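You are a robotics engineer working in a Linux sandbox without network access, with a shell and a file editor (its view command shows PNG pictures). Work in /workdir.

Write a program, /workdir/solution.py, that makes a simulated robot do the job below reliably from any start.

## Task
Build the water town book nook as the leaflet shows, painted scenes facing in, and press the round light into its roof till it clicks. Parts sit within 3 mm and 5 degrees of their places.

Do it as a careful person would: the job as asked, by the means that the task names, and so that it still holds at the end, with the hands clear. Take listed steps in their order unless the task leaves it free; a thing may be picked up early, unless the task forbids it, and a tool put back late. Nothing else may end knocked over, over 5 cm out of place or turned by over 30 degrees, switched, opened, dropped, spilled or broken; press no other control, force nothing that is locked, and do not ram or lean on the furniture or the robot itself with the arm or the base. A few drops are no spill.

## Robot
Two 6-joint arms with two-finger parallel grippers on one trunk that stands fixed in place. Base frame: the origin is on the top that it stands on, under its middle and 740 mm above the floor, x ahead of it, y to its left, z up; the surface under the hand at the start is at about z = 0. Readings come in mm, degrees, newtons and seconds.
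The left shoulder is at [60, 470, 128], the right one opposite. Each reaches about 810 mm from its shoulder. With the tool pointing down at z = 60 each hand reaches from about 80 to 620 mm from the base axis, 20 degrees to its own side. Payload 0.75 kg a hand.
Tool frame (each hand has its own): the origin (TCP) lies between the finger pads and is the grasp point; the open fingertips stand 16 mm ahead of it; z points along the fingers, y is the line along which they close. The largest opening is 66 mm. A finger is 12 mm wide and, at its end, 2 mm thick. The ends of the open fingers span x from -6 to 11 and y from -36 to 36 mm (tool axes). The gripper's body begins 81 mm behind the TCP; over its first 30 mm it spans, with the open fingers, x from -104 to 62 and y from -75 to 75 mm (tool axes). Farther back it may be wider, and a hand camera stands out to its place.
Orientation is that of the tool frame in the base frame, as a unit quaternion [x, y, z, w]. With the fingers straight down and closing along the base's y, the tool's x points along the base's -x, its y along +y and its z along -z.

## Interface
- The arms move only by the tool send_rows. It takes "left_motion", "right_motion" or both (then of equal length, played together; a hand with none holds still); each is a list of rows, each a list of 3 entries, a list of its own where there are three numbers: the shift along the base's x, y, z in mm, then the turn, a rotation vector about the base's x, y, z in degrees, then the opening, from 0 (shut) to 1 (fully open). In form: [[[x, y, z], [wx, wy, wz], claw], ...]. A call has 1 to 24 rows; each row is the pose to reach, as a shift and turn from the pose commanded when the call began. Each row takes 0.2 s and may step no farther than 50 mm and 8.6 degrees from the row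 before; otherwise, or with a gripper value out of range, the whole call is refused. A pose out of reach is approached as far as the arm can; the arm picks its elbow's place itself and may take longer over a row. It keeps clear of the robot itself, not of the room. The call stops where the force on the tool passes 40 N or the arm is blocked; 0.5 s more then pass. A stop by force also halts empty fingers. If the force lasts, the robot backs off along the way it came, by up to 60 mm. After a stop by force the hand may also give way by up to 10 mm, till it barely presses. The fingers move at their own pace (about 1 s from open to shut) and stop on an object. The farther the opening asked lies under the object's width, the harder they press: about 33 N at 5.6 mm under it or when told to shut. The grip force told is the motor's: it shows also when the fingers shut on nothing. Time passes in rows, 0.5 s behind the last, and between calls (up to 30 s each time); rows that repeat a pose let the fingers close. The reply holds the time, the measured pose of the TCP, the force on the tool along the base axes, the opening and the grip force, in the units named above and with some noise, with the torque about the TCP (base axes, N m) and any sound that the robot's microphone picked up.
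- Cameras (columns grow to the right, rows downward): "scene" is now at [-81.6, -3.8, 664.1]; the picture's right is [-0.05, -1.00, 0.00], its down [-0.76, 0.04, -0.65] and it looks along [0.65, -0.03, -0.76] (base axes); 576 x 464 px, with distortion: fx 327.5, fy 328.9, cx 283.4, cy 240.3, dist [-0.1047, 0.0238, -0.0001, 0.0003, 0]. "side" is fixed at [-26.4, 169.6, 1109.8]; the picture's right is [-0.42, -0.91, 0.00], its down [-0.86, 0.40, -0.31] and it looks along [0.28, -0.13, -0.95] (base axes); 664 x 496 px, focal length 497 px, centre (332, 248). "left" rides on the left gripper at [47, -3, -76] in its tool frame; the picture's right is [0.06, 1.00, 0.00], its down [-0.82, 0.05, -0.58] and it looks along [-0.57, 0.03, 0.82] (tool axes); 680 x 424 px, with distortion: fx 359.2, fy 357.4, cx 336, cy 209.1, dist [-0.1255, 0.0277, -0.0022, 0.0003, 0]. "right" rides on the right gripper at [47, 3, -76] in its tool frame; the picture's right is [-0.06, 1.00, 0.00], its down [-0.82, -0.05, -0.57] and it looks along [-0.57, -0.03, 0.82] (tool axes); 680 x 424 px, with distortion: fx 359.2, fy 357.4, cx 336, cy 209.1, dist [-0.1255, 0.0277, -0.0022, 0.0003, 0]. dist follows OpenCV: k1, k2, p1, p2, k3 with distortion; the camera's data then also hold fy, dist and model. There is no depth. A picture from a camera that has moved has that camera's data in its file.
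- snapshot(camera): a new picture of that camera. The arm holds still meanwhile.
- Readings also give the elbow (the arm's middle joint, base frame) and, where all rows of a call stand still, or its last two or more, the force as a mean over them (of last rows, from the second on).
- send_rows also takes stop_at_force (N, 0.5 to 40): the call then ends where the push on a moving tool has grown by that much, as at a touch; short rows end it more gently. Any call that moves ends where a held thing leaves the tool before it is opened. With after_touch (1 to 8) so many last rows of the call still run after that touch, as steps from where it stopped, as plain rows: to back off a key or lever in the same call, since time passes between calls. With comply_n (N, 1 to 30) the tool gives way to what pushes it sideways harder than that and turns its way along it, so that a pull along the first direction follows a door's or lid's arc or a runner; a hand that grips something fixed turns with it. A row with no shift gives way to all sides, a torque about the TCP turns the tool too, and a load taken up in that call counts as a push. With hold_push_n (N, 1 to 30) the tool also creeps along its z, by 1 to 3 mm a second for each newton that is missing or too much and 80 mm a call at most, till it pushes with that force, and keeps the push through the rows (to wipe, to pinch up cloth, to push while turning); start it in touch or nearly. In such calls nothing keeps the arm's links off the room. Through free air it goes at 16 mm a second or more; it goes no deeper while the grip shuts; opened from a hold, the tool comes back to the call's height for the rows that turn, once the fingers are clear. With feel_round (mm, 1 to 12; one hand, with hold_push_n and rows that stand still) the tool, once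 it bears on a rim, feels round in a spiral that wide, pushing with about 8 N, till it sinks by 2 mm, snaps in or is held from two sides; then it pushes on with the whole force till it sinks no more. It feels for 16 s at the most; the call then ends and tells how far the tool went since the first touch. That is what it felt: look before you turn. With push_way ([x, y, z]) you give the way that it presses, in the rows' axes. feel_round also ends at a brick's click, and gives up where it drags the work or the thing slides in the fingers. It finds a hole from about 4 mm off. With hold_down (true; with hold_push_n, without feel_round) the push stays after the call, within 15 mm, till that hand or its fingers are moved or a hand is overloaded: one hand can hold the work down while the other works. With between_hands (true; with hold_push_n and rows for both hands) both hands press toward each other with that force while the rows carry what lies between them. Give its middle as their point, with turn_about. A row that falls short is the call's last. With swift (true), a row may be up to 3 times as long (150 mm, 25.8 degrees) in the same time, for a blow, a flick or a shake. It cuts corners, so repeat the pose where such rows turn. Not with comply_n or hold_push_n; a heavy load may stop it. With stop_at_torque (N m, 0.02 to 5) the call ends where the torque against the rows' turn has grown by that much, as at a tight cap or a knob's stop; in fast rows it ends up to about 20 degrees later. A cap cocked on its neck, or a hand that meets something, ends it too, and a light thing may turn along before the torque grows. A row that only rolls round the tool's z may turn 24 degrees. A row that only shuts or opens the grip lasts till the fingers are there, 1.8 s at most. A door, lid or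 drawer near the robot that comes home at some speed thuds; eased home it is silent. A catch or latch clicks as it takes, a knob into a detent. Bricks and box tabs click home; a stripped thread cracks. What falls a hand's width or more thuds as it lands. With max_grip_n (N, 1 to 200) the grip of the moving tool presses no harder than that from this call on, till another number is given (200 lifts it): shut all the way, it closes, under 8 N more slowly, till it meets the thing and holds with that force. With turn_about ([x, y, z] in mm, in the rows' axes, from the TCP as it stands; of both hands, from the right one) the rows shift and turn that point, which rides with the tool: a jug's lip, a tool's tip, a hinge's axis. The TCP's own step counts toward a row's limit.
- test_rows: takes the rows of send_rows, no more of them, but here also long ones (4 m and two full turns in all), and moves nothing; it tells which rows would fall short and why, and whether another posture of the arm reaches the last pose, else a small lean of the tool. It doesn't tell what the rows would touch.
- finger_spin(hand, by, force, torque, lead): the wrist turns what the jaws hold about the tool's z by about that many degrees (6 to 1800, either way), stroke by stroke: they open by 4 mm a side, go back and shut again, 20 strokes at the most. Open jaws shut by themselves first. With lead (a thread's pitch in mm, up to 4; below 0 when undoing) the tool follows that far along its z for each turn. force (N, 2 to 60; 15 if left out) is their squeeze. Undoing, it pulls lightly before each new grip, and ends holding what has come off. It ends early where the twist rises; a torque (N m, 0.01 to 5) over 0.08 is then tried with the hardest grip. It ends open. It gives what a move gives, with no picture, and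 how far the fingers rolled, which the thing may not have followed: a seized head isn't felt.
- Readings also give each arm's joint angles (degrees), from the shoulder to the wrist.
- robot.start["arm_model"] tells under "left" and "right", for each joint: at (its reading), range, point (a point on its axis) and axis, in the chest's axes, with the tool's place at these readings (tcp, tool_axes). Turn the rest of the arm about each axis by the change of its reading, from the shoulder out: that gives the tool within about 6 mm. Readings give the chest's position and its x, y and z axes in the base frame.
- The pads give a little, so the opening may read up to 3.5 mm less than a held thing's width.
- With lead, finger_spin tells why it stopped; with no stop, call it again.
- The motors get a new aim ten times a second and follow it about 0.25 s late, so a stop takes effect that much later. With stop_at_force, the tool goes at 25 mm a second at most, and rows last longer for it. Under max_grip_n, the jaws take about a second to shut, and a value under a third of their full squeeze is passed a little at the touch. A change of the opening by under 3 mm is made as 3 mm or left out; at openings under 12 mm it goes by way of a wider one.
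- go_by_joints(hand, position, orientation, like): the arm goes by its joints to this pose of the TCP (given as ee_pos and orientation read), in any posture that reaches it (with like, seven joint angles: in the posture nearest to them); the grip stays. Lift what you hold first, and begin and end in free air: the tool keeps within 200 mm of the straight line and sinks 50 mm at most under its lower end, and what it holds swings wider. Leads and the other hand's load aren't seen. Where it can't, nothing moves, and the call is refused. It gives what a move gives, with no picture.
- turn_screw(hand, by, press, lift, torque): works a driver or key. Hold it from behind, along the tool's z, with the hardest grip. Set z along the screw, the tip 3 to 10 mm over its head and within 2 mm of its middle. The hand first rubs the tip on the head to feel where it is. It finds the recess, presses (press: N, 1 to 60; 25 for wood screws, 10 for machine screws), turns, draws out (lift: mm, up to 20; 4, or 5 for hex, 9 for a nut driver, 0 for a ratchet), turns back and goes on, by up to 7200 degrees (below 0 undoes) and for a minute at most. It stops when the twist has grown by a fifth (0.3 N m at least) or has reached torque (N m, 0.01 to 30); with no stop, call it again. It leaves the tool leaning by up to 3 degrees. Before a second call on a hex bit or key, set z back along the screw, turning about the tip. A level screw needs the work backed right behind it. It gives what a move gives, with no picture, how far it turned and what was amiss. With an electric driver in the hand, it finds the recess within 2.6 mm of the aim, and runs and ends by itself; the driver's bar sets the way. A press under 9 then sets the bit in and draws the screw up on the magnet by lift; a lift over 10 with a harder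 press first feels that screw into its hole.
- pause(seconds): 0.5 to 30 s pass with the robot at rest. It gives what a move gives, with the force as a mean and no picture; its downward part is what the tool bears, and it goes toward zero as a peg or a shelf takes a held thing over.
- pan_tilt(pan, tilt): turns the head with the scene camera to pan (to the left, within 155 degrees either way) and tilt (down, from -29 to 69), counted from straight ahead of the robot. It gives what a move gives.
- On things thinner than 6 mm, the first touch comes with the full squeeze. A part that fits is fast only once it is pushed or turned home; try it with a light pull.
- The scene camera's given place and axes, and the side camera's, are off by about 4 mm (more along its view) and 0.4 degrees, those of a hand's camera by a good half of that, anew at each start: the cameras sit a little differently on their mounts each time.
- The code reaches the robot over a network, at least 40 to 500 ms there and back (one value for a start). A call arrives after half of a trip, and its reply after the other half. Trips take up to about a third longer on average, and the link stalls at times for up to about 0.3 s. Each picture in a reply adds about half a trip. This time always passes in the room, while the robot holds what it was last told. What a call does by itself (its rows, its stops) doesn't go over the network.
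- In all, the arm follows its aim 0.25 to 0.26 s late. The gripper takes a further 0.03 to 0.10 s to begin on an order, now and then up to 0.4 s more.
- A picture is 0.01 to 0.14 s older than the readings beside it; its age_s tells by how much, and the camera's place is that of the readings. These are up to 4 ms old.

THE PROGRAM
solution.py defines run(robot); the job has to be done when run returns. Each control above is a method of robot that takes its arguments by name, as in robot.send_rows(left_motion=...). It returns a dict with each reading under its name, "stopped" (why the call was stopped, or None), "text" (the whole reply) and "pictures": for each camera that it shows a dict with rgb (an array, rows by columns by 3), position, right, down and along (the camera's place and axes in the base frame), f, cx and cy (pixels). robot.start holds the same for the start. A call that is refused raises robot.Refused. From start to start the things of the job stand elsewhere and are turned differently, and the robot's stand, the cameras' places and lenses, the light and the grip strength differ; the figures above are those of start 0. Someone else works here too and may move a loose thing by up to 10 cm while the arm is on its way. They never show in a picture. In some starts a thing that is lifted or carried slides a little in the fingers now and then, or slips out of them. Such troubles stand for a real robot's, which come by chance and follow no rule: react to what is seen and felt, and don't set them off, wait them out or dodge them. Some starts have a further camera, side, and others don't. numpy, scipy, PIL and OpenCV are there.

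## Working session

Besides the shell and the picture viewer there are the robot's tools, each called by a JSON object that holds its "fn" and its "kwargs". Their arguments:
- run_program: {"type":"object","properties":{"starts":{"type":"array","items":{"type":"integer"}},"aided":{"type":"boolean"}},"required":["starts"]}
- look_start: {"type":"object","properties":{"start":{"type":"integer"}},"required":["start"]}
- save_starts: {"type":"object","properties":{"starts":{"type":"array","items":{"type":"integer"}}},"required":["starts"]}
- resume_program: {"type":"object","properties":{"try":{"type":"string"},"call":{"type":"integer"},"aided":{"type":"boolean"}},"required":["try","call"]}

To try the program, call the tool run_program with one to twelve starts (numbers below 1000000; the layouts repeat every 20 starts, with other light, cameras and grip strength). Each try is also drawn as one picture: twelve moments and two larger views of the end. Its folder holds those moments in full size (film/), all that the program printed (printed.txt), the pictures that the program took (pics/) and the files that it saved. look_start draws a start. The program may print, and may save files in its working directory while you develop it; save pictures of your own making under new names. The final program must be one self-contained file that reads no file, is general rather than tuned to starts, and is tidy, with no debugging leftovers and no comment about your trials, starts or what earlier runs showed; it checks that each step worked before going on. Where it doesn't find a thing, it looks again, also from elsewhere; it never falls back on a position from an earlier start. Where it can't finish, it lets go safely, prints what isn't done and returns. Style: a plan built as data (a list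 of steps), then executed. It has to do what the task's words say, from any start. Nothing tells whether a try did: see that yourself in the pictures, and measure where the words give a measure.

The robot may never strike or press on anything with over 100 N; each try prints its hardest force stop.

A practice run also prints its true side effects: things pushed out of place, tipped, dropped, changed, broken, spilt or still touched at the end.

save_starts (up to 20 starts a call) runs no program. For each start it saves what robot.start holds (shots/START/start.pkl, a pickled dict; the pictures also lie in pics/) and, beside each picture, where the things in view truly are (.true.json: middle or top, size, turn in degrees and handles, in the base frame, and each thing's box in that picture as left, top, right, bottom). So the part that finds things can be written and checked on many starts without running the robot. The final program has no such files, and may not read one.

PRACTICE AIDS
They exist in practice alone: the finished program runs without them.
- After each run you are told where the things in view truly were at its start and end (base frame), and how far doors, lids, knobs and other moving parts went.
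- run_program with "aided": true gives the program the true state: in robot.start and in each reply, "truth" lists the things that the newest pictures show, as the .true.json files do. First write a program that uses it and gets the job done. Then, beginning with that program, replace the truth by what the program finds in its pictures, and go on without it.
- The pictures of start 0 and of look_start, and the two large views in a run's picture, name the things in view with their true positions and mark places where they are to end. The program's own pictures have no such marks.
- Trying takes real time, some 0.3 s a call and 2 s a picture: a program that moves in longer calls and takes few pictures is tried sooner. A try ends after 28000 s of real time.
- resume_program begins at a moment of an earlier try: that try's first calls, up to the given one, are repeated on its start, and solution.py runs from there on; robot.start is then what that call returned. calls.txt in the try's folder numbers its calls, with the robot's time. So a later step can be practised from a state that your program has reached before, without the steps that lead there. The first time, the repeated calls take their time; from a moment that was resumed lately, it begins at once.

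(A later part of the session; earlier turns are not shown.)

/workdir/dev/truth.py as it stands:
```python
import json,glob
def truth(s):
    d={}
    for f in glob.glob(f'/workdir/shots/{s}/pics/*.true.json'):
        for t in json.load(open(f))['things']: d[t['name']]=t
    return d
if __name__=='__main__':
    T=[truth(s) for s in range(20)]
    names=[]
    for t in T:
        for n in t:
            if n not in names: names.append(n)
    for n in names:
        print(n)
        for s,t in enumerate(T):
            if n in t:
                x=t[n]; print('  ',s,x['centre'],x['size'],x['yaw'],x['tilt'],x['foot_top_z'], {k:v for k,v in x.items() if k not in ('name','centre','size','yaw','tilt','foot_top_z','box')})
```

{"fn": "run_program", "kwargs": {"starts": [0]}}

```text
start 0: the program ran to its end; ended at 29 s after 29 calls; force stops 0; side effects: none; picture: runs/002_start0/film.png
truly, at the start (base frame, mm): red pagoda middle [375.0, 115.0, 59.0], turned -77.0 degrees; willow tree middle [468.0, -12.0, 27.0], turned 126.0 degrees; lamp post middle [255.0, 100.0, 48.0], turned -90.0 degrees; canal boat middle [171.0, 178.0, 19.0], turned -112.0 degrees; arched bridge middle [189.0, -173.0, 28.0], turned -34.0 degrees; night sky panel middle [475.0, 100.0, 91.0], turned -90.0 degrees; moon gate panel middle [475.0, 250.0, 91.0], turned -90.0 degrees; green side wall middle [350.0, 350.0, 91.0], turned -90.0 degrees; red side wall middle [360.0, -420.0, 91.0], turned 90.0 degrees; lantern beam middle [450.0, -207.0, 31.0], turned 10.0 degrees; nook roof middle [330.0, -325.0, 23.0], turned -90.0 degrees; round light middle [355.0, 397.0, 19.0], turned -25.0 degrees; nook plinth middle [320.0, -35.0, 20.0], turned -90.0 degrees; nook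 kit board middle [360.0, -35.0, 28.0], turned -90.0 degrees; book nook leaflet middle [625.0, -235.0, 133.0], turned -90.0 degrees
truly, at the end (base frame, mm): red pagoda middle [375.0, 115.0, 59.0], turned -77.0 degrees; willow tree middle [468.0, -12.0, 27.0], turned 126.0 degrees; lamp post middle [255.0, 100.0, 48.0], turned -90.0 degrees; canal boat middle [171.0, 178.0, 19.0], turned -112.0 degrees; arched bridge middle [189.0, -173.0, 28.0], turned -34.0 degrees; night sky panel middle [475.0, 100.0, 91.0], turned -90.0 degrees; moon gate panel middle [475.0, 250.0, 91.0], turned -90.0 degrees; green side wall middle [350.0, 350.0, 91.0], turned -90.0 degrees; red side wall middle [360.0, -420.0, 91.0], turned 90.0 degrees; lantern beam middle [450.0, -207.0, 31.0], turned 10.0 degrees; nook roof middle [330.0, -325.0, 23.0], turned -90.0 degrees; round light middle [355.0, 397.0, 19.0], turned -25.0 degrees; book nook leaflet middle [625.0, -235.0, 133.0], turned -90.0 degrees; nook kit board middle [360.0, -35.0, 28.0], turned -90.0 degrees; nook plinth middle [320.0, -35.0, 20.0], turned -90.0 degrees
width: 66.0
right_grip_force: 0.0
right_joint angles: [53.5, 23.8, 0.0, 57.3, -0.1, 100.1, 53.0]
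right_elbow: [163.8, -329.1, 379.1]
left joints allow a turn about the tool's z of: [210.0, -130.0]
chest position: [0.2, 0.0, 127.9]
chest axes: [[1.0, 0.0, 0.0], [0.0, 1.0, 0.0], [0.0, 0.0, 1.0]]
head pan, tilt: [-2.7, 49.3]
right cmd [ 200. -330.  300.] got [200.2, -326.3, 307.6] rot err [ 0.7 -0.3  0.2] None [1.5, 4.6, 4.6] [] 5.4
taken
clock: 6.7
left_ee_pos: [250.7, 328.6, 303.4]
left_orientation: [0.0, 1.0, -0.003, 0.001]
left_wrist_force: [2.6, -4.1, 2.4]
left_torque: [-0.02, -0.11, 0.08]
left_gripper_width: 66.0
left_grip_force: 0.1
left_joint angles: [36.4, -21.4, 0.0, 97.1, 0.2, 104.1, 36.4]
left_elbow: [16.1, 502.0, 429.0]
right_ee_pos: [200.1, -326.4, 307.4]
right_orientation: [-0.002, 1.0, 0.005, 0.003]
right_wrist_force: [0.5, 3.5, 3.1]
right_torque: [-0.03, 0.02, -0.05]
right_gripper_width: 66.0
right_grip_force: 0.2
right_joint angles: [45.4, -28.1, 0.0, 101.4, 0.3, 106.1, 45.3]
right_elbow: [-2.1, -533.0, 421.0]
chest position: [0.2, 0.0, 127.9]
chest axes: [[1.0, 0.0, 0.0], [0.0, 1.0, 0.0], [0.0, 0.0, 1.0]]
head pan, tilt: [-18.0, 38.1] []
right cmd [ 430. -235.  260.] got [425.4, -234.9, 260.5] rot err [0.3 0.7 0.4] None [-6.3, -3.6, -3.3] [] 9.6
right cmd [ 470. -130.  250.] got [471.1, -130.5, 249.4] rot err [0.1 0.4 0.4] None [-9.0, -9.5, -6.1] [] 11.5
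right cmd [ 470. -235.  250.] got [471.5, -230.6, 245.5] rot err [-0.   0.8  0.2] None [8.4, 6.7, 3.8] [] 13.4
right cmd [ 470. -340.  250.] got [471.1, -339.7, 249.3] rot err [0.4 0.8 0.3] None [8.0, 3.1, 3.9] [] 15.3
right cmd [ 510. -340.  260.] got [505.9, -340.3, 259.5] rot err [0.6 0.7 0.5] None [-8.8, -1.9, -4.9] [] 16.8
right cmd [ 510. -235.  260.] got [508.4, -237.2, 259.2] rot err [0.2 0.5 0.6] None [-9.6, -6.5, -5.6] [] 18.7
right cmd [ 510. -130.  260.] got [510.1, -128.2, 258.6] rot err [0.1 0.5 0.5] None [-8.0, -7.5, -4.1] [] 20.5
right cmd [ 510. -130.  200.] got [509.5, -126.1, 188.1] rot err [-0.5  1.1  0.5] None [13.5, 11.8, 4.0] [] 22.0
right cmd [ 510. -235.  200.] got [510.4, -234.4, 193.5] rot err [0.1 1.  0.2] None [10.9, 6.4, 1.8] [] 23.9
right cmd [ 510. -320.  220.] got [511.2, -318.6, 216.9] rot err [0.4 1.  0.3] None [9.2, 3.9, 3.9] [] 25.6
right cmd [ 470. -235.  150.] got [469.4, -235.7, 155.4] rot err [ 0.8 -0.2  0.4] None [1.1, 0.3, 3.0] [] 27.5
right cmd [ 470. -130.  130.] got [468.4, -135.6, 128.9] rot err [-0.   0.4  0.3] None [-7.7, -7.3, -1.8] [] 29.3
```

```bash
cd /workdir; ls runs/002_start0 runs/002_start0/*/; head -50 runs/002_start0/printed.txt; head -5 runs/002_start0/calls.txt
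```

```text
runs/002_start0:
calls.txt
film
film.png
pics
printed.txt
solution.py

runs/002_start0/film/:
00_0s.png
01_5s.png
02_5s.png
03_5s.png
04_7s.png
05_13s.png
06_13s.png
07_19s.png
08_24s.png
09_29s.png
10_29s.png
11_29s.png

runs/002_start0/pics/:
000_left.json
000_left.png
000_right.json
000_right.png
000_scene.json
000_scene.png
000_side.json
000_side.png
004_scene.json
004_scene.png
006_scene.json
006_scene.png
008_right.json
008_right.png
010_right.json
010_right.png
013_right.json
013_right.png
015_right.json
015_right.png
017_right.json
017_right.png
020_right.json
020_right.png
022_right.json
022_right.png
024_right.json
024_right.png
027_right.json
027_right.png
029_right.json
029_right.png
031_right.json
031_right.png
034_right.json
034_right.png
['Refused', 'start']
left cmd [250. 330. 300.] got [251.0, 328.3, 303.6] rot err [-0.3 -0.2 -0. ] None [2.7, -4.0, 1.9] [] 2.4
clock: 2.4
left_ee_pos: [251.0, 328.3, 303.6]
left_orientation: [0.0, 1.0, -0.003, 0.002]
left_wrist_force: [2.7, -4.0, 1.9]
left_mean force: [3.8, -3.41, 3.88]
left_torque: [-0.04, -0.08, 0.1]
left_gripper_width: 66.0
left_grip_force: 0.1
left_joint angles: [36.4, -21.4, 0.0, 97.0, 0.2, 104.1, 36.4]
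left_elbow: [17.0, 502.0, 429.0]
right_ee_pos: [338.7, -94.4, 225.7]
right_orientation: [-0.004, 1.0, -0.009, -0.005]
right_wrist_force: [-0.3, -1.4, -0.9]
right_mean force: [-0.71, -1.22, -0.83]
right_torque: [0.07, 0.04, 0.0]
right_gripper_width: 66.0
right_grip_force: 0.0
right_joint angles: [53.5, 23.8, 0.0, 57.3, -0.1, 100.1, 53.0]
right_elbow: [163.8, -329.1, 379.1]
left joints allow a turn about the tool's z of: [210.0, -130.0]
chest position: [0.2, 0.0, 127.9]
chest axes: [[1.0, 0.0, 0.0], [0.0, 1.0, 0.0], [0.0, 0.0, 1.0]]
head pan, tilt: [-2.7, 49.3]
right cmd [ 200. -330.  300.] got [200.2, -326.3, 307.6] rot err [ 0.7 -0.3  0.2] None [1.5, 4.6, 4.6] [] 5.4
taken
clock: 6.7
left_ee_pos: [250.7, 328.6, 303.4]
left_orientation: [0.0, 1.0, -0.003, 0.001]
left_wrist_force: [2.6, -4.1, 2.4]
left_torque: [-0.02, -0.11, 0.08]
left_gripper_width: 66.0
left_grip_force: 0.1
left_joint angles: [36.4, -21.4, 0.0, 97.1, 0.2, 104.1, 36.4]
left_elbow: [16.1, 502.0, 429.0]
right_ee_pos: [200.1, -326.4, 307.4]
right_orientation: [-0.002, 1.0, 0.005, 0.003]
right_wrist_force: [0.5, 3.5, 3.1]
right_torque: [-0.03, 0.02, -0.05]
right_gripper_width: 66.0
right_grip_force: 0.2
right_joint angles: [45.4, -28.1, 0.0, 101.4, 0.3, 106.1, 45.3]
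right_elbow: [-2.1, -533.0, 421.0]
chest position: [0.2, 0.0, 127.9]
chest axes: [[1.0, 0.0, 0.0], [0.0, 1.0, 0.0], [0.0, 0.0, 1.0]]
head pan, tilt: [-18.0, 38.1] []
right cmd [ 430. -235.  260.] got [425.4, -234.9, 260.5] rot err [0.3 0.7 0.4] None [-6.3, -3.6, -3.3] [] 9.6
right cmd [ 470. -130.  250.] got [471.1, -130.5, 249.4] rot err [0.1 0.4 0.4] None [-9.0, -9.5, -6.1] [] 11.5
right cmd [ 470. -235.  250.] got [471.5, -230.6, 245.5] rot err [-0.   0.8  0.2] None [8.4, 6.7, 3.8] [] 13.4
1 2.4 s send_rows
2 5.4 s send_rows
3 5.4 s snapshot
4 6.7 s pan_tilt
5 6.8 s snapshot
```

View /workdir/runs/002_start0/film.png

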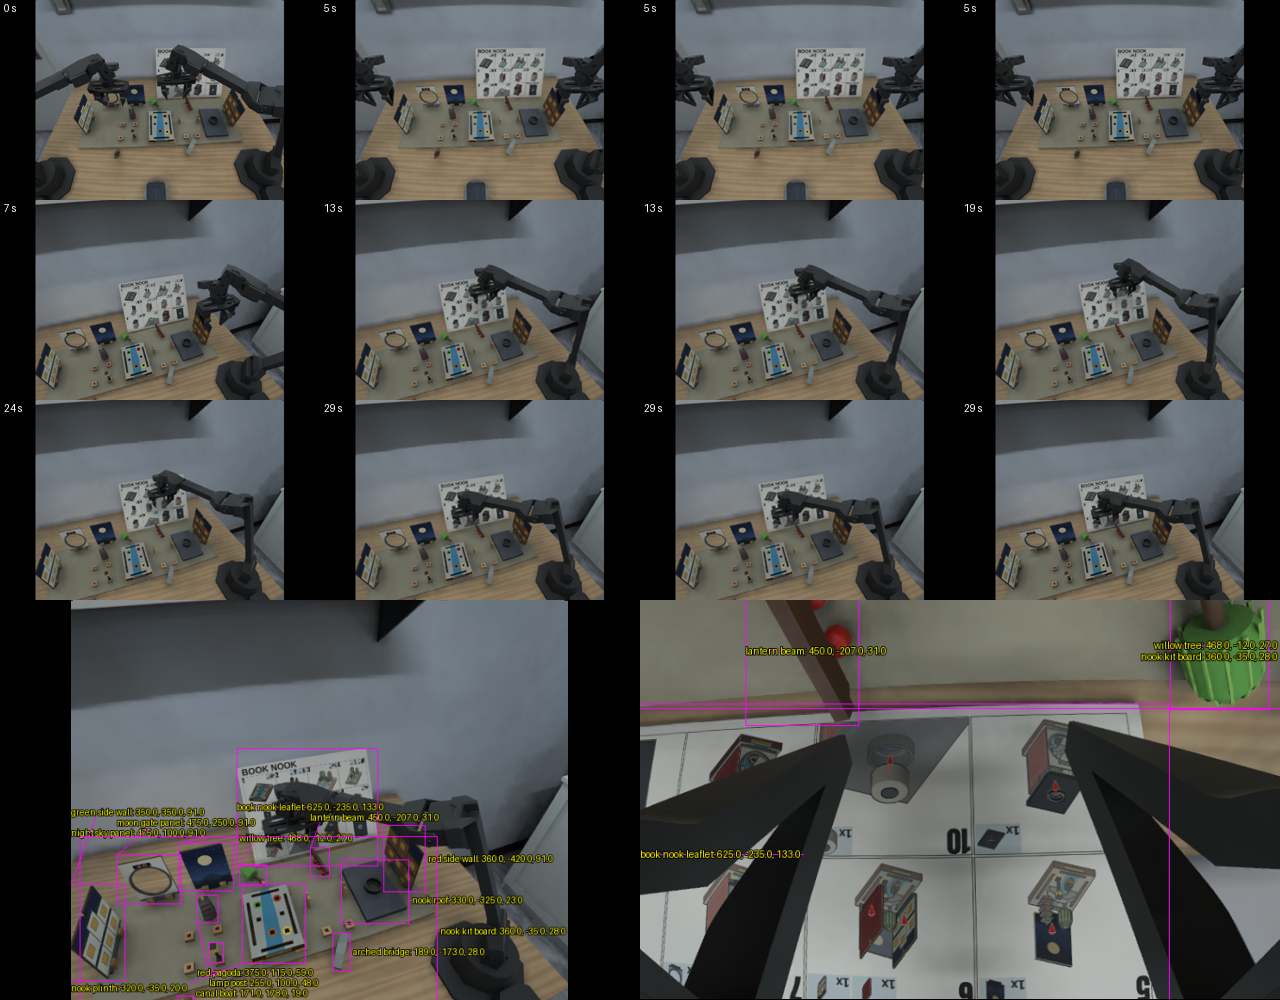

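```bash
cd /workdir; python3 -c "
import cv2,numpy as np,glob
fs=sorted(glob.glob('runs/002_start0/pics/0[0-9][0-9]_right.png'))[1:]
ims=[cv2.imread(f)[::-1,::-1] for f in fs]
cv2.imwrite('v/a.png',np.vstack([np.hstack(ims[i*2:i*2+2]) for i in range(3)]))
cv2.imwrite('v/b.png',np.vstack([np.hstack(ims[i*2:i*2+2]) for i in range(3,6)]))
"
```

```text
(no output)
```

View /workdir/v/a.png

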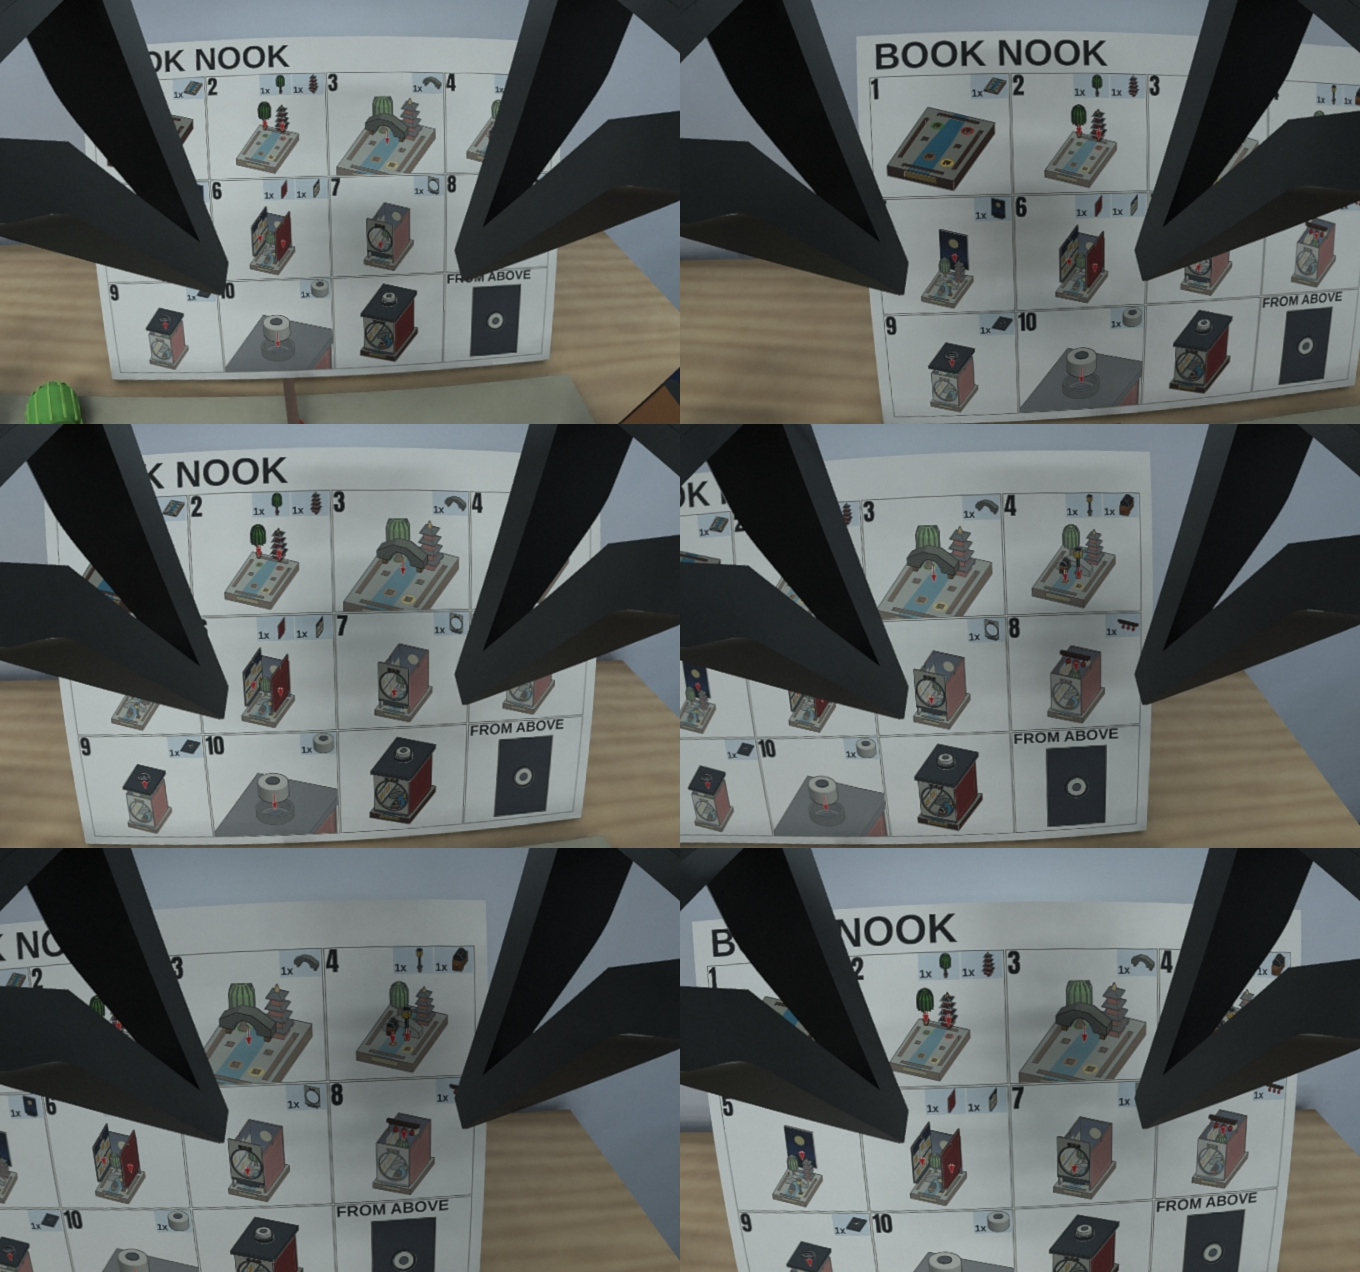

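View /workdir/v/b.png

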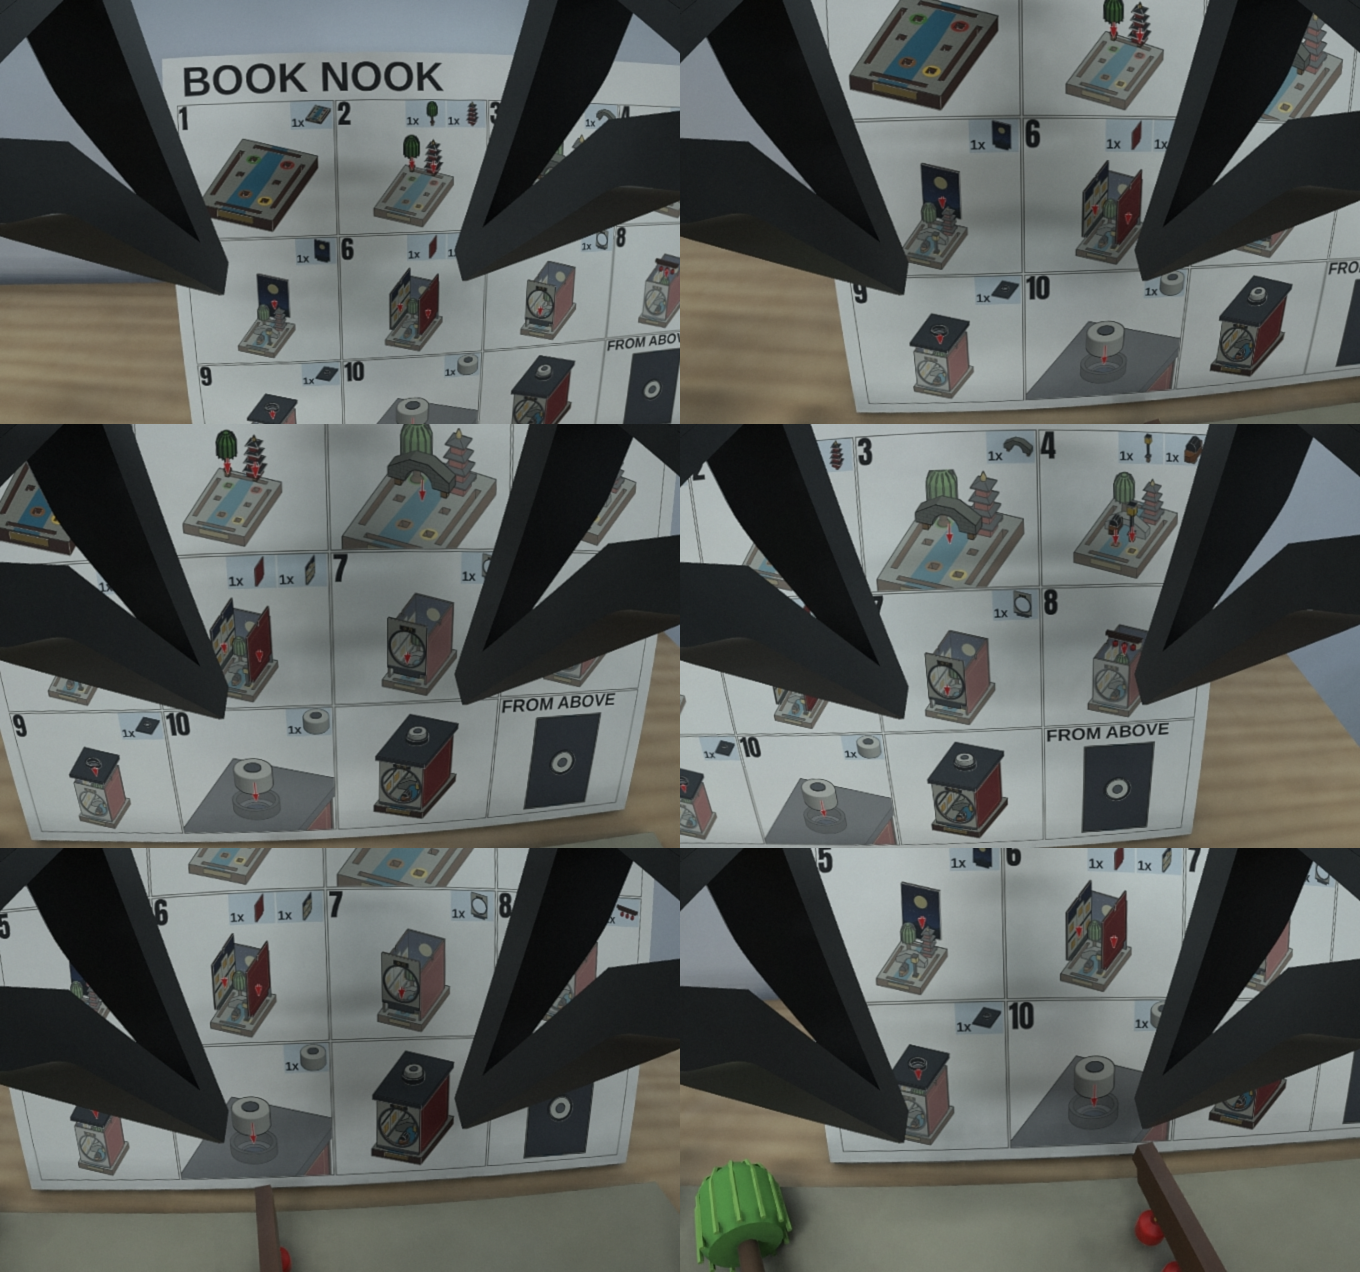

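```bash
cd /workdir
python3 - <<'E'
import pickle,numpy as np
for s in range(20):
    d=pickle.load(open(f'/workdir/shots/{s}/start.pkl','rb'))
    p=d['pictures']
    print(s,d['chest position'],d['head pan, tilt'],d['left_ee_pos'],d['right_ee_pos'],list(p), p['scene']['position'],p['scene']['f'],p['left']['f'],p['right']['f'],p['left']['rgb'].shape,p['left']['dist'][:2], d['arm_model']['left']['point'][1])
    from scipy.spatial.transform import Rotation as R
    if s<4:
      for h in ('left','right'):
        Rt=R.from_quat(d[h+'_orientation']).as_matrix(); q=p[h]
        print('    ',h,(Rt.T@(q['position']-d[h+'_ee_pos'])).round(1),(Rt.T@q['right']).round(3),(Rt.T@q['along']).round(3),q['cx'],q['cy'],q['fy'])
E
```

```text
0 [0.2, 0.0, 127.9] [-2.7, 49.3] [310.3, 168.9, 226.6] [338.3, -94.0, 225.6] ['scene', 'right', 'left', 'side'] [-81.6  -3.8 664.1] 327.5 359.2 359.2 (424, 680, 3) [-0.1255  0.0277] [60.0, 470.0, 0.0]
     left [ 46.5  -2.8 -75.8] [0.06  0.998 0.   ] [-0.574  0.034  0.818] 336.0 209.1 357.4
     right [ 46.2   1.9 -75.6] [-0.06   0.998 -0.001] [-0.573 -0.034  0.818] 336.0 209.1 357.4
1 [0.0, 0.0, 128.1] [-2.4, 62.1] [294.1, 299.1, 331.4] [346.0, -59.4, 224.5] ['scene', 'right', 'left', 'side'] [-95.3  -2.8 648.1] 288.4 359.2 359.2 (424, 680, 3) [-0.1255  0.0277] [60.0, 470.0, 0.0]
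     left [ 47.2  -3.1 -76.1] [0.058 0.998 0.002] [-0.574  0.032  0.818] 336.0 209.1 357.4
     right [ 47.8   2.5 -76.1] [-0.061  0.998  0.001] [-0.574 -0.036  0.818] 336.0 209.1 357.4
2 [-0.1, 0.0, 128.0] [-3.0, 49.7] [312.8, 165.5, 279.5] [312.5, -164.5, 267.7] ['scene', 'right', 'left', 'side'] [-82.1  -4.1 663.6] 266.7 359.2 359.2 (424, 680, 3) [-0.1255  0.0277] [60.0, 470.0, 0.0]
     left [ 46.6  -3.2 -76. ] [0.06  0.998 0.002] [-0.575  0.033  0.818] 336.0 209.1 357.4
     right [ 46.8   2.2 -75.5] [-0.062  0.998  0.001] [-0.575 -0.037  0.817] 336.0 209.1 357.4
3 [0.0, -0.2, 128.1] [-2.2, 49.0] [364.3, 203.8, 227.0] [320.6, -145.3, 226.3] ['scene', 'right', 'left', 'side'] [-81.3  -3.  664.6] 299.4 359.2 359.2 (424, 680, 3) [-0.1255  0.0277] [60.0, 470.0, 0.0]
     left [ 47.5  -2.5 -75.8] [ 0.061  0.998 -0.001] [-0.574  0.035  0.818] 336.0 209.1 357.4
     right [ 46.5   4.  -76. ] [-0.061  0.998  0.001] [-0.573 -0.036  0.819] 336.0 209.1 357.4
4 [0.0, -0.0, 128.0] [6.2, 51.6] [376.9, 360.3, 227.7] [287.2, -16.0, 224.5] ['scene', 'right', 'left', 'side'] [-84.2   8.3 661. ] 276.5 359.2 359.2 (424, 680, 3) [-0.1255  0.0277] [60.0, 470.0, 0.0]
5 [0.1, 0.2, 128.0] [-1.7, 53.3] [287.2, 207.4, 313.2] [345.3, -63.0, 224.6] ['scene', 'right', 'left', 'side'] [-85.5  -2.2 658.9] 285.2 359.2 359.2 (424, 680, 3) [-0.1255  0.0277] [60.0, 470.0, 0.0]
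6 [0.1, 0.0, 128.1] [-5.8, 56.2] [301.0, 186.6, 275.5] [326.4, -132.8, 253.4] ['scene', 'right', 'left', 'side'] [-88.8  -7.2 655.1] 259.7 359.2 359.2 (424, 680, 3) [-0.1255  0.0277] [60.0, 470.0, 0.0]
7 [-0.1, 0.1, 128.1] [-4.5, 59.1] [315.0, 161.4, 263.5] [338.9, -93.4, 226.0] ['scene', 'right', 'left', 'side'] [-91.9  -5.5 651.5] 271.4 359.2 359.2 (424, 680, 3) [-0.1255  0.0277] [60.0, 470.0, 0.0]
8 [-0.0, 0.1, 127.8] [-1.9, 54.9] [370.5, 275.1, 227.1] [345.1, -69.4, 225.2] ['scene', 'right', 'left', 'side'] [-87.2  -2.4 656.6] 314.3 359.2 359.2 (424, 680, 3) [-0.1255  0.0277] [60.0, 470.0, 0.0]
9 [-0.1, -0.1, 127.9] [-6.9, 59.1] [322.1, 145.9, 226.4] [310.0, -168.3, 226.9] ['scene', 'right', 'left', 'side'] [-92.2  -8.2 651.6] 297.9 359.2 359.2 (424, 680, 3) [-0.1255  0.0277] [60.0, 470.0, 0.0]
10 [-0.0, 0.1, 128.0] [-5.8, 55.4] [304.6, 180.0, 273.9] [344.3, -72.5, 225.6] ['scene', 'right', 'left', 'side'] [-88.   -7.3 656.1] 289.6 359.2 359.2 (424, 680, 3) [-0.1255  0.0277] [60.0, 470.0, 0.0]
11 [-0.1, 0.1, 127.8] [-3.1, 57.0] [344.7, 294.2, 267.0] [344.4, -74.0, 224.9] ['scene', 'right', 'left', 'side'] [-89.5  -3.8 654.1] 306.1 359.2 359.2 (424, 680, 3) [-0.1255  0.0277] [60.0, 470.0, 0.0]
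12 [-0.1, -0.0, 128.0] [-6.7, 53.1] [339.6, 96.2, 225.2] [317.6, -151.9, 226.3] ['scene', 'right', 'left', 'side'] [-85.7  -8.8 659.1] 272.4 359.2 359.2 (424, 680, 3) [-0.1255  0.0277] [60.0, 470.0, 0.0]
13 [-0.2, 0.0, 128.0] [-2.6, 46.1] [288.5, 206.2, 294.9] [345.7, -62.3, 225.0] ['scene', 'right', 'left', 'side'] [-78.9  -3.7 668.5] 327.2 359.2 359.2 (424, 680, 3) [-0.1255  0.0277] [60.0, 470.0, 0.0]
14 [-0.0, 0.0, 128.0] [-1.8, 53.7] [316.7, 156.8, 226.6] [321.9, -142.0, 226.5] ['scene', 'right', 'left', 'side'] [-83.2  -2.3 654.5] 255.1 359.2 359.2 (424, 680, 3) [-0.1255  0.0277] [60.0, 470.0, 0.0]
15 [0.1, 0.1, 127.9] [-3.2, 61.2] [373.6, 302.0, 227.8] [343.9, -72.5, 225.1] ['scene', 'right', 'left', 'side'] [-94.2  -3.8 649.1] 341.3 359.2 359.2 (424, 680, 3) [-0.1255  0.0277] [60.0, 470.0, 0.0]
16 [-0.0, -0.1, 128.1] [12.0, 54.5] [370.3, 266.6, 227.1] [344.0, -72.0, 225.1] ['scene', 'right', 'left', 'side'] [-88.3  15.3 657.2] 256.3 359.2 359.2 (424, 680, 3) [-0.1255  0.0277] [60.0, 470.0, 0.0]
17 [0.1, -0.1, 127.9] [-4.6, 47.4] [334.7, 250.6, 263.8] [344.0, -71.3, 225.3] ['scene', 'right', 'left', 'side'] [-80.2  -6.5 666.7] 331.2 359.2 359.2 (424, 680, 3) [-0.1255  0.0277] [60.0, 470.0, 0.0]
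18 [0.2, 0.2, 127.9] [1.1, 47.9] [362.8, 206.7, 226.6] [343.7, -73.4, 247.5] ['scene', 'right', 'left', 'side'] [-80.3   1.5 666. ] 284.9 359.2 359.2 (424, 680, 3) [-0.1255  0.0277] [60.0, 470.0, 0.0]
19 [0.0, -0.1, 128.0] [-3.3, 48.5] [331.6, 254.9, 259.7] [279.0, -68.8, 266.3] ['scene', 'right', 'left', 'side'] [-81.   -4.5 665.2] 326.9 359.2 359.2 (424, 680, 3) [-0.1255  0.0277] [60.0, 470.0, 0.0]
```

```bash
cd /workdir; cat > dev/xlib.py <<'E'
import numpy as np, pickle, time
from scipy.spatial.transform import Rotation as R
def rx(a): c,s=np.cos(a),np.sin(a); return np.array([[1,0,0],[0,c,-s],[0,s,c]])
def ry(a): c,s=np.cos(a),np.sin(a); return np.array([[c,0,s],[0,1,0],[-s,0,c]])
def rz(a): c,s=np.cos(a),np.sin(a); return np.array([[c,-s,0],[s,c,0],[0,0,1]])
D=np.pi/180
def pose(Rm=np.eye(3),p=(0,0,0)):
    T=np.eye(4); T[:3,:3]=Rm; T[:3,3]=p; return T
def inv(T): return pose(T[:3,:3].T,-T[:3,:3].T@T[:3,3])
SH={'left':np.array([60,470,128.]),'right':np.array([60,-470,128.])}
TL=199.7
def fk(h,q):
    # q: az, shoulder, elbow, roll, pitch, rot (radians, unmirrored)
    A=rz(q[0]); e=SH[h]+A@ry(q[1])@[60,0,300]; B=A@ry(q[1]+q[2]); w=e+B[:,2]*300
    C=B@rz(q[3])@ry(q[4])@rz(q[5]); return pose(C,w+TL*C[:,2])
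def jq(h,a):
    s=-1 if h=='left' else 1
    return np.array([s*a[0],a[1],a[3],s*a[4],a[5],s*a[6]])*D
def ik(h,T):
    w=T[:3,3]-TL*T[:3,2]-SH[h]; az=np.arctan2(w[1],w[0]); r=np.hypot(w[0],w[1]); d=np.hypot(r,w[2]); L=np.hypot(60,300)
    if d>L+300-1: return None
    a=np.arctan2(r,w[2]); b=np.arccos((L*L+d*d-9e4)/(2*L*d)); c=np.arccos((9e4+d*d-L*L)/(600*d))
    q1=a-b-np.arctan2(60,300); q2=a+c-q1
    M=(rz(az)@ry(q1+q2)).T@T[:3,:3]
    return np.array([az,q1,q2,np.arctan2(M[1,2],M[0,2]),np.arccos(M[2,2]),np.arctan2(M[2,1],-M[2,0])])
DOWN=ry(np.pi)
def ori(yaw,pitch=0,roll=0): return rz(yaw*D)@ry(-pitch*D)@rx(roll*D)@DOWN
def reading(rep,h): return pose(R.from_quat(rep[h+'_orientation']).as_matrix(),rep[h+'_ee_pos'])
LOG=[]
class Arm:
    def __init__(s, robot, hand):
        s.r=robot; s.h=hand; s.T=reading(robot.start,hand); s.c=1.0; s.rep=robot.start
    def rows(s,Ts,c=None,**kw):
        c=s.c if c is None else c
        rows=[[[float(x) for x in T[:3,3]-s.T[:3,3]],[float(x) for x in R.from_matrix(T[:3,:3]@s.T[:3,:3].T).as_rotvec()/D],c] for T in Ts]
        s.rep=rep=s.r.send_rows(**{s.h+'_motion':rows},**kw); s.T=Ts[-1]; s.c=c
        LOG.append(('move',s.h,s.T.copy(),{k:v for k,v in rep.items() if k!='pictures'}))
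        return rep
    def go(s,T,c=None,step=35,hold=1,**kw):
        T0=s.T; d=T[:3,3]-T0[:3,3]; w=R.from_matrix(T[:3,:3]@T0[:3,:3].T).as_rotvec()
        n=max(1,int(np.ceil(max(np.linalg.norm(d)/step,np.linalg.norm(w)/D/8))))
        Ts=[pose(R.from_rotvec(w*(i+1)/n).as_matrix()@T0[:3,:3],T0[:3,3]+d*(i+1)/n) for i in range(n)]+[T]*hold
        for i in range(0,len(Ts),20):
            rep=s.rows(Ts[i:i+20],c,**kw)
            if rep['stopped']: print('STOPPED',rep['stopped']); break
        return rep
    def snap(s,tag='',cam=None):
        cam=cam or s.h
        rep=s.r.snapshot(camera=cam)
        LOG.append(('snap',cam,tag,rep)); return rep
def view(P,az,pitch,dist,off=20):
    Rm=ori(az,pitch); v=Rm@[-np.sin(off*D),0,np.cos(off*D)]
    return pose(Rm,np.array(P)-dist*v-Rm@[47,0,-76])
def save(): pickle.dump(LOG,open('log.pkl','wb'))
E
python3 - <<'E'
import sys; sys.path.insert(0,'/workdir/dev')
from xlib import *
for s in range(0,20,3):
    d=pickle.load(open(f'/workdir/shots/{s}/start.pkl','rb'))
    for h in ('left','right'):
        q=jq(h,d[h+'_joint angles']); T=reading(d,h)
        print((inv(T)@fk(h,q))[:3,3].round(1), ((ik(h,T)-q)/D).round(2))
E
cat dev/xlib.py > solution.py; cat >> solution.py <<'E'
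def run(robot):
    L=Arm(robot,'left'); Rr=Arm(robot,'right')
    def tour(A,items,safe=230):
        for tag,P,az,pitch,dist in items:
            T=view(P,az,pitch,dist)
            up=A.T.copy(); up[2,3]=max(up[2,3],safe); up2=T.copy(); up2[2,3]=max(up2[2,3],safe)
            if np.linalg.norm(A.T[:2,3]-T[:2,3])>60 or np.trace(A.T[:3,:3].T@T[:3,:3])<2.5:
                if up[2,3]>A.T[2,3]: A.go(up,hold=0)
                A.go(up2,hold=0)
            rep=A.go(T); A.snap(tag)
            print(tag,T[:3,3].round(),rep[A.h+'_ee_pos'],rep[A.h+'_joint angles'],rep['clock'])
    L.go(pose(ori(0),[250,330,300]))
    pl=[320,-35,31]
    tour(Rr,[('plinth',pl,0,-15,260),('plinth',pl,90,-15,230),('plinth',pl,90,25,230),('plinth',pl,0,25,250),('plinth',pl,45,0,230),('plinth',pl,135,10,230),
      ('holes',[365,-35,31],0,-15,150),('holes',[275,-35,31],0,-15,150),('holes',[275,-35,31],0,20,160),('holes',[320,-35,31],90,20,160),
      ('bridge',[189,-173,28],56,45,150),('bridge',[189,-173,28],56,-15,150),('bridge',[189,-173,28],146,30,150),('bridge',[189,-173,28],100,30,150),
      ('beam',[450,-207,31],100,35,190),('beam',[450,-207,31],10,0,170),('beam',[450,-207,31],10,35,170),
      ('roof',[330,-325,30],0,-15,270),('roof',[330,-325,30],0,30,250),('roof',[330,-325,30],0,-10,170),
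      ('redwall',[360,-420,120],0,-10,260),('redwall',[360,-420,110],-60,15,260),('redwall',[360,-420,100],100,15,260),
      ('tree',[468,-12,27],36,0,190),('tree',[468,-12,27],60,35,170),('stands',[300,-180,20],30,20,230)])
    Rr.go(pose(ori(0),[300,-200,300])); Rr.go(pose(ori(0),[200,-330,300]))
    tour(L,[('plinth',pl,0,-15,260),('plinth',pl,-90,-15,230),('plinth',pl,-90,25,260),
      ('boat',[171,178,19],-22,45,140),('boat',[171,178,19],-22,-15,140),('boat',[171,178,19],-112,35,140),
      ('lamp',[255,100,48],0,45,160),('lamp',[255,100,48],-45,30,160),('lamp',[255,100,48],-45,-10,170),
      ('pagoda',[375,115,59],0,45,180),('pagoda',[375,115,59],-45,30,190),('pagoda',[375,115,59],0,0,200),
      ('sky',[475,100,100],0,35,260),('gate',[475,250,100],-15,35,260),('gate',[475,180,150],-90,0,240),
      ('green',[350,350,110],0,-10,280),('green',[350,350,100],50,20,260),('green',[350,350,100],-100,15,260),('light',[355,397,19],-60,10,260)])
    save()
E
```

```text
[-0.1 -0.5  0.1] [ 0.01 -0.08  0.09  0.04  0.   -0.06]
[0.1 0.6 0.6] [-0.01 -0.12  0.08 -0.1  -0.02  0.03]
[-0.1 -0.3 -0.4] [ 0.06 -0.03  0.12 -0.08 -0.05  0.  ]
[-0.1  0.1 -0.1] [ 0.03 -0.1   0.15 -0.05 -0.14 -0.03]
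[-0.2 -0.5  0.1] [-0.02 -0.21  0.24  0.1  -0.18 -0.11]
[-0.3 -0.2 -0.1] [ 0.06 -0.08  0.14 -0.04 -0.14  0.02]
[-0.3  0.   0.2] [-0.05 -0.03  0.    0.03  0.04 -0.01]
[-0.1  0.1  0.4] [ 0.04 -0.09  0.04 -0.07 -0.03 -0.02]
[-0.1 -0.6 -0.2] [-0.02 -0.07  0.14  0.15  0.03 -0.09]
[-0.   0.6  0.2] [-0.03 -0.04  0.02 -0.04  0.1   0.02]
[-0.3 -0.3 -0. ] [-0.02 -0.09  0.11  0.07 -0.04 -0.09]
[-0.5  0.4  0.8] [ 0.07 -0.13  0.06 -0.12  0.07 -0.  ]
[-0.4 -0.3 -0.2] [-0.01 -0.09  0.16  0.01 -0.05 -0.08]
[-0.3  0.6 -0.1] [-0.01 -0.04  0.1  -0.02  0.11  0.05]
```

{"fn": "run_program", "kwargs": {"starts": [0], "aided": true}}

```text
start 0: the program ran to its end; ended at 206 s after 167 calls; force stops 0; side effects: none; picture: runs/003_start0/film.png
truly, at the start (base frame, mm): red pagoda middle [375.0, 115.0, 59.0], turned -77.0 degrees; willow tree middle [468.0, -12.0, 27.0], turned 126.0 degrees; lamp post middle [255.0, 100.0, 48.0], turned -90.0 degrees; canal boat middle [171.0, 178.0, 19.0], turned -112.0 degrees; arched bridge middle [189.0, -173.0, 28.0], turned -34.0 degrees; night sky panel middle [475.0, 100.0, 91.0], turned -90.0 degrees; moon gate panel middle [475.0, 250.0, 91.0], turned -90.0 degrees; green side wall middle [350.0, 350.0, 91.0], turned -90.0 degrees; red side wall middle [360.0, -420.0, 91.0], turned 90.0 degrees; lantern beam middle [450.0, -207.0, 31.0], turned 10.0 degrees; nook roof middle [330.0, -325.0, 23.0], turned -90.0 degrees; round light middle [355.0, 397.0, 19.0], turned -25.0 degrees; nook plinth middle [320.0, -35.0, 20.0], turned -90.0 degrees; nook kit board middle [360.0, -35.0, 28.0], turned -90.0 degrees; book nook leaflet middle [625.0, -235.0, 133.0], turned -90.0 degrees
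truly, at the end (base frame, mm): red pagoda middle [375.0, 115.0, 59.0], turned -77.0 degrees; willow tree middle [468.0, -12.0, 27.0], turned 126.0 degrees; lamp post middle [255.0, 100.0, 48.0], turned -90.0 degrees; canal boat middle [171.0, 178.0, 19.0], turned -112.0 degrees; arched bridge middle [189.0, -173.0, 28.0], turned -34.0 degrees; night sky panel middle [475.0, 100.0, 91.0], turned -90.0 degrees; moon gate panel middle [475.0, 250.0, 91.0], turned -90.0 degrees; green side wall middle [350.0, 350.0, 91.0], turned -90.0 degrees; red side wall middle [360.0, -420.0, 91.0], turned 90.0 degrees; lantern beam middle [450.0, -207.0, 31.0], turned 10.0 degrees; nook roof middle [330.0, -325.0, 23.0], turned -90.0 degrees; round light middle [355.0, 397.0, 19.0], turned -25.0 degrees
.9, 168.3] 89.5
roof [ 334. -325.  114.] [316.4, -346.5, 183.1] [19.7, -18.8, 0.0, 118.9, 9.1, 71.9, 98.2] 94.0
redwall [ 348. -420.  293.] [331.5, -441.3, 359.7] [-2.1, -14.3, 0.0, 80.4, 11.9, 109.9, 83.4] 97.8
redwall [ 318. -347.  262.] [304.5, -370.7, 331.6] [44.7, -22.3, 0.0, 97.8, -30.9, 99.1, 174.9] 101.3
redwall [ 375. -503.  252.] [357.7, -523.1, 317.8] [-23.0, 4.5, 0.0, 73.0, 24.5, 125.5, -29.3] 108.0
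tree [453. -23. 130.] [432.1, -76.0, 181.3] [43.7, 27.6, 0.0, 61.1, 8.1, 77.0, 86.4] 113.0
tree [439. -62.  89.] [417.2, -113.5, 156.3] [33.6, 9.2, 0.0, 106.7, 57.8, 36.0, 8.8] 117.9
stands [ 233. -219.  141.] [210.5, -273.5, 210.2] [57.7, -44.6, 0.0, 136.8, -8.0, 52.6, 108.1] 123.3
plinth [323. -35. 204.] [309.9, 40.4, 207.7] [55.9, 38.4, 0.0, 36.8, 10.6, 112.4, 60.2] 130.6
plinth [320. -41. 175.] [308.3, 42.6, 172.4] [55.9, 36.0, 0.0, 48.1, 10.1, 104.4, 56.2] 133.7
plinth [320.  74. 166.] [307.4, 154.4, 182.5] [33.5, 0.0, 0.0, 108.6, 44.4, 65.6, 10.2] 137.6
boat [134. 193.  58.] [144.4, 261.4, 245.0] [114.1, -51.1, 0.0, 143.7, -57.9, 73.4, 175.5] 141.9
boat [184. 173.  73.] [196.9, 238.6, 255.9] [47.1, -20.7, 0.0, 107.4, 16.7, 89.3, 108.7] 147.5
boat [183. 208.  64.] [195.5, 274.8, 250.2] [19.9, -18.3, 0.0, 118.2, 44.7, 101.8, -16.0] 154.2
lamp [197. 100.  95.] [208.0, 165.6, 307.7] [92.7, -20.9, 0.0, 114.0, -57.5, 74.2, 175.4] 160.8
lamp [224. 131. 109.] [237.0, 197.1, 321.2] [48.1, -30.7, 0.0, 111.1, 17.2, 59.5, 75.5] 165.6
lamp [258.  97. 132.] [268.5, 164.1, 343.2] [46.7, 4.5, 0.0, 63.6, 17.9, 109.7, 89.6] 167.5
pagoda [299. 115. 115.] [310.8, 181.7, 291.1] [68.5, -20.5, 0.0, 116.8, -54.0, 52.2, 163.8] 172.5
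pagoda [328. 162. 139.] [342.5, 228.2, 312.8] [25.2, -18.2, 0.0, 103.3, 32.9, 65.0, 49.7] 177.3
pagoda [354. 115. 171.] [369.7, 179.5, 342.2] [40.6, 4.1, 0.0, 64.9, 5.4, 92.3, 122.3] 181.8
sky [344. 100. 214.] [358.5, 165.1, 384.2] [57.2, -9.6, 0.0, 83.3, -27.8, 66.7, 133.4] 183.8
gate [349. 284. 214.] [361.0, 350.0, 390.7] [8.6, -29.6, 0.0, 99.2, 23.7, 67.5, 67.7] 187.4
gate [475. 215. 300.] [434.7, 315.9, 438.6] [9.0, 24.1, 0.0, 14.5, 35.3, 125.8, 55.7] 191.2
green [334. 350. 303.] [286.9, 447.7, 446.9] [13.8, -20.9, 0.0, 67.7, -10.4, 115.5, 118.0] 195.5
green [288. 276. 244.] [257.1, 402.9, 411.7] [55.3, -25.8, 0.0, 87.3, -44.2, 117.2, 175.1] 198.4
green [365. 433. 252.] [319.0, 529.1, 413.4] [-36.3, -6.8, 0.0, 68.0, 40.7, 125.7, 9.4] 203.3
light [320. 458. 177.] [275.7, 552.1, 344.0] [-46.0, -29.0, 0.0, 100.0, 30.0, 101.1, 22.7] 205.6
```

```bash
cd /workdir; ls runs; ls runs/*3_start0
```

```text
002_start0
003_start0
calls.txt
film
film.png
log.pkl
pics
printed.txt
solution.py
```

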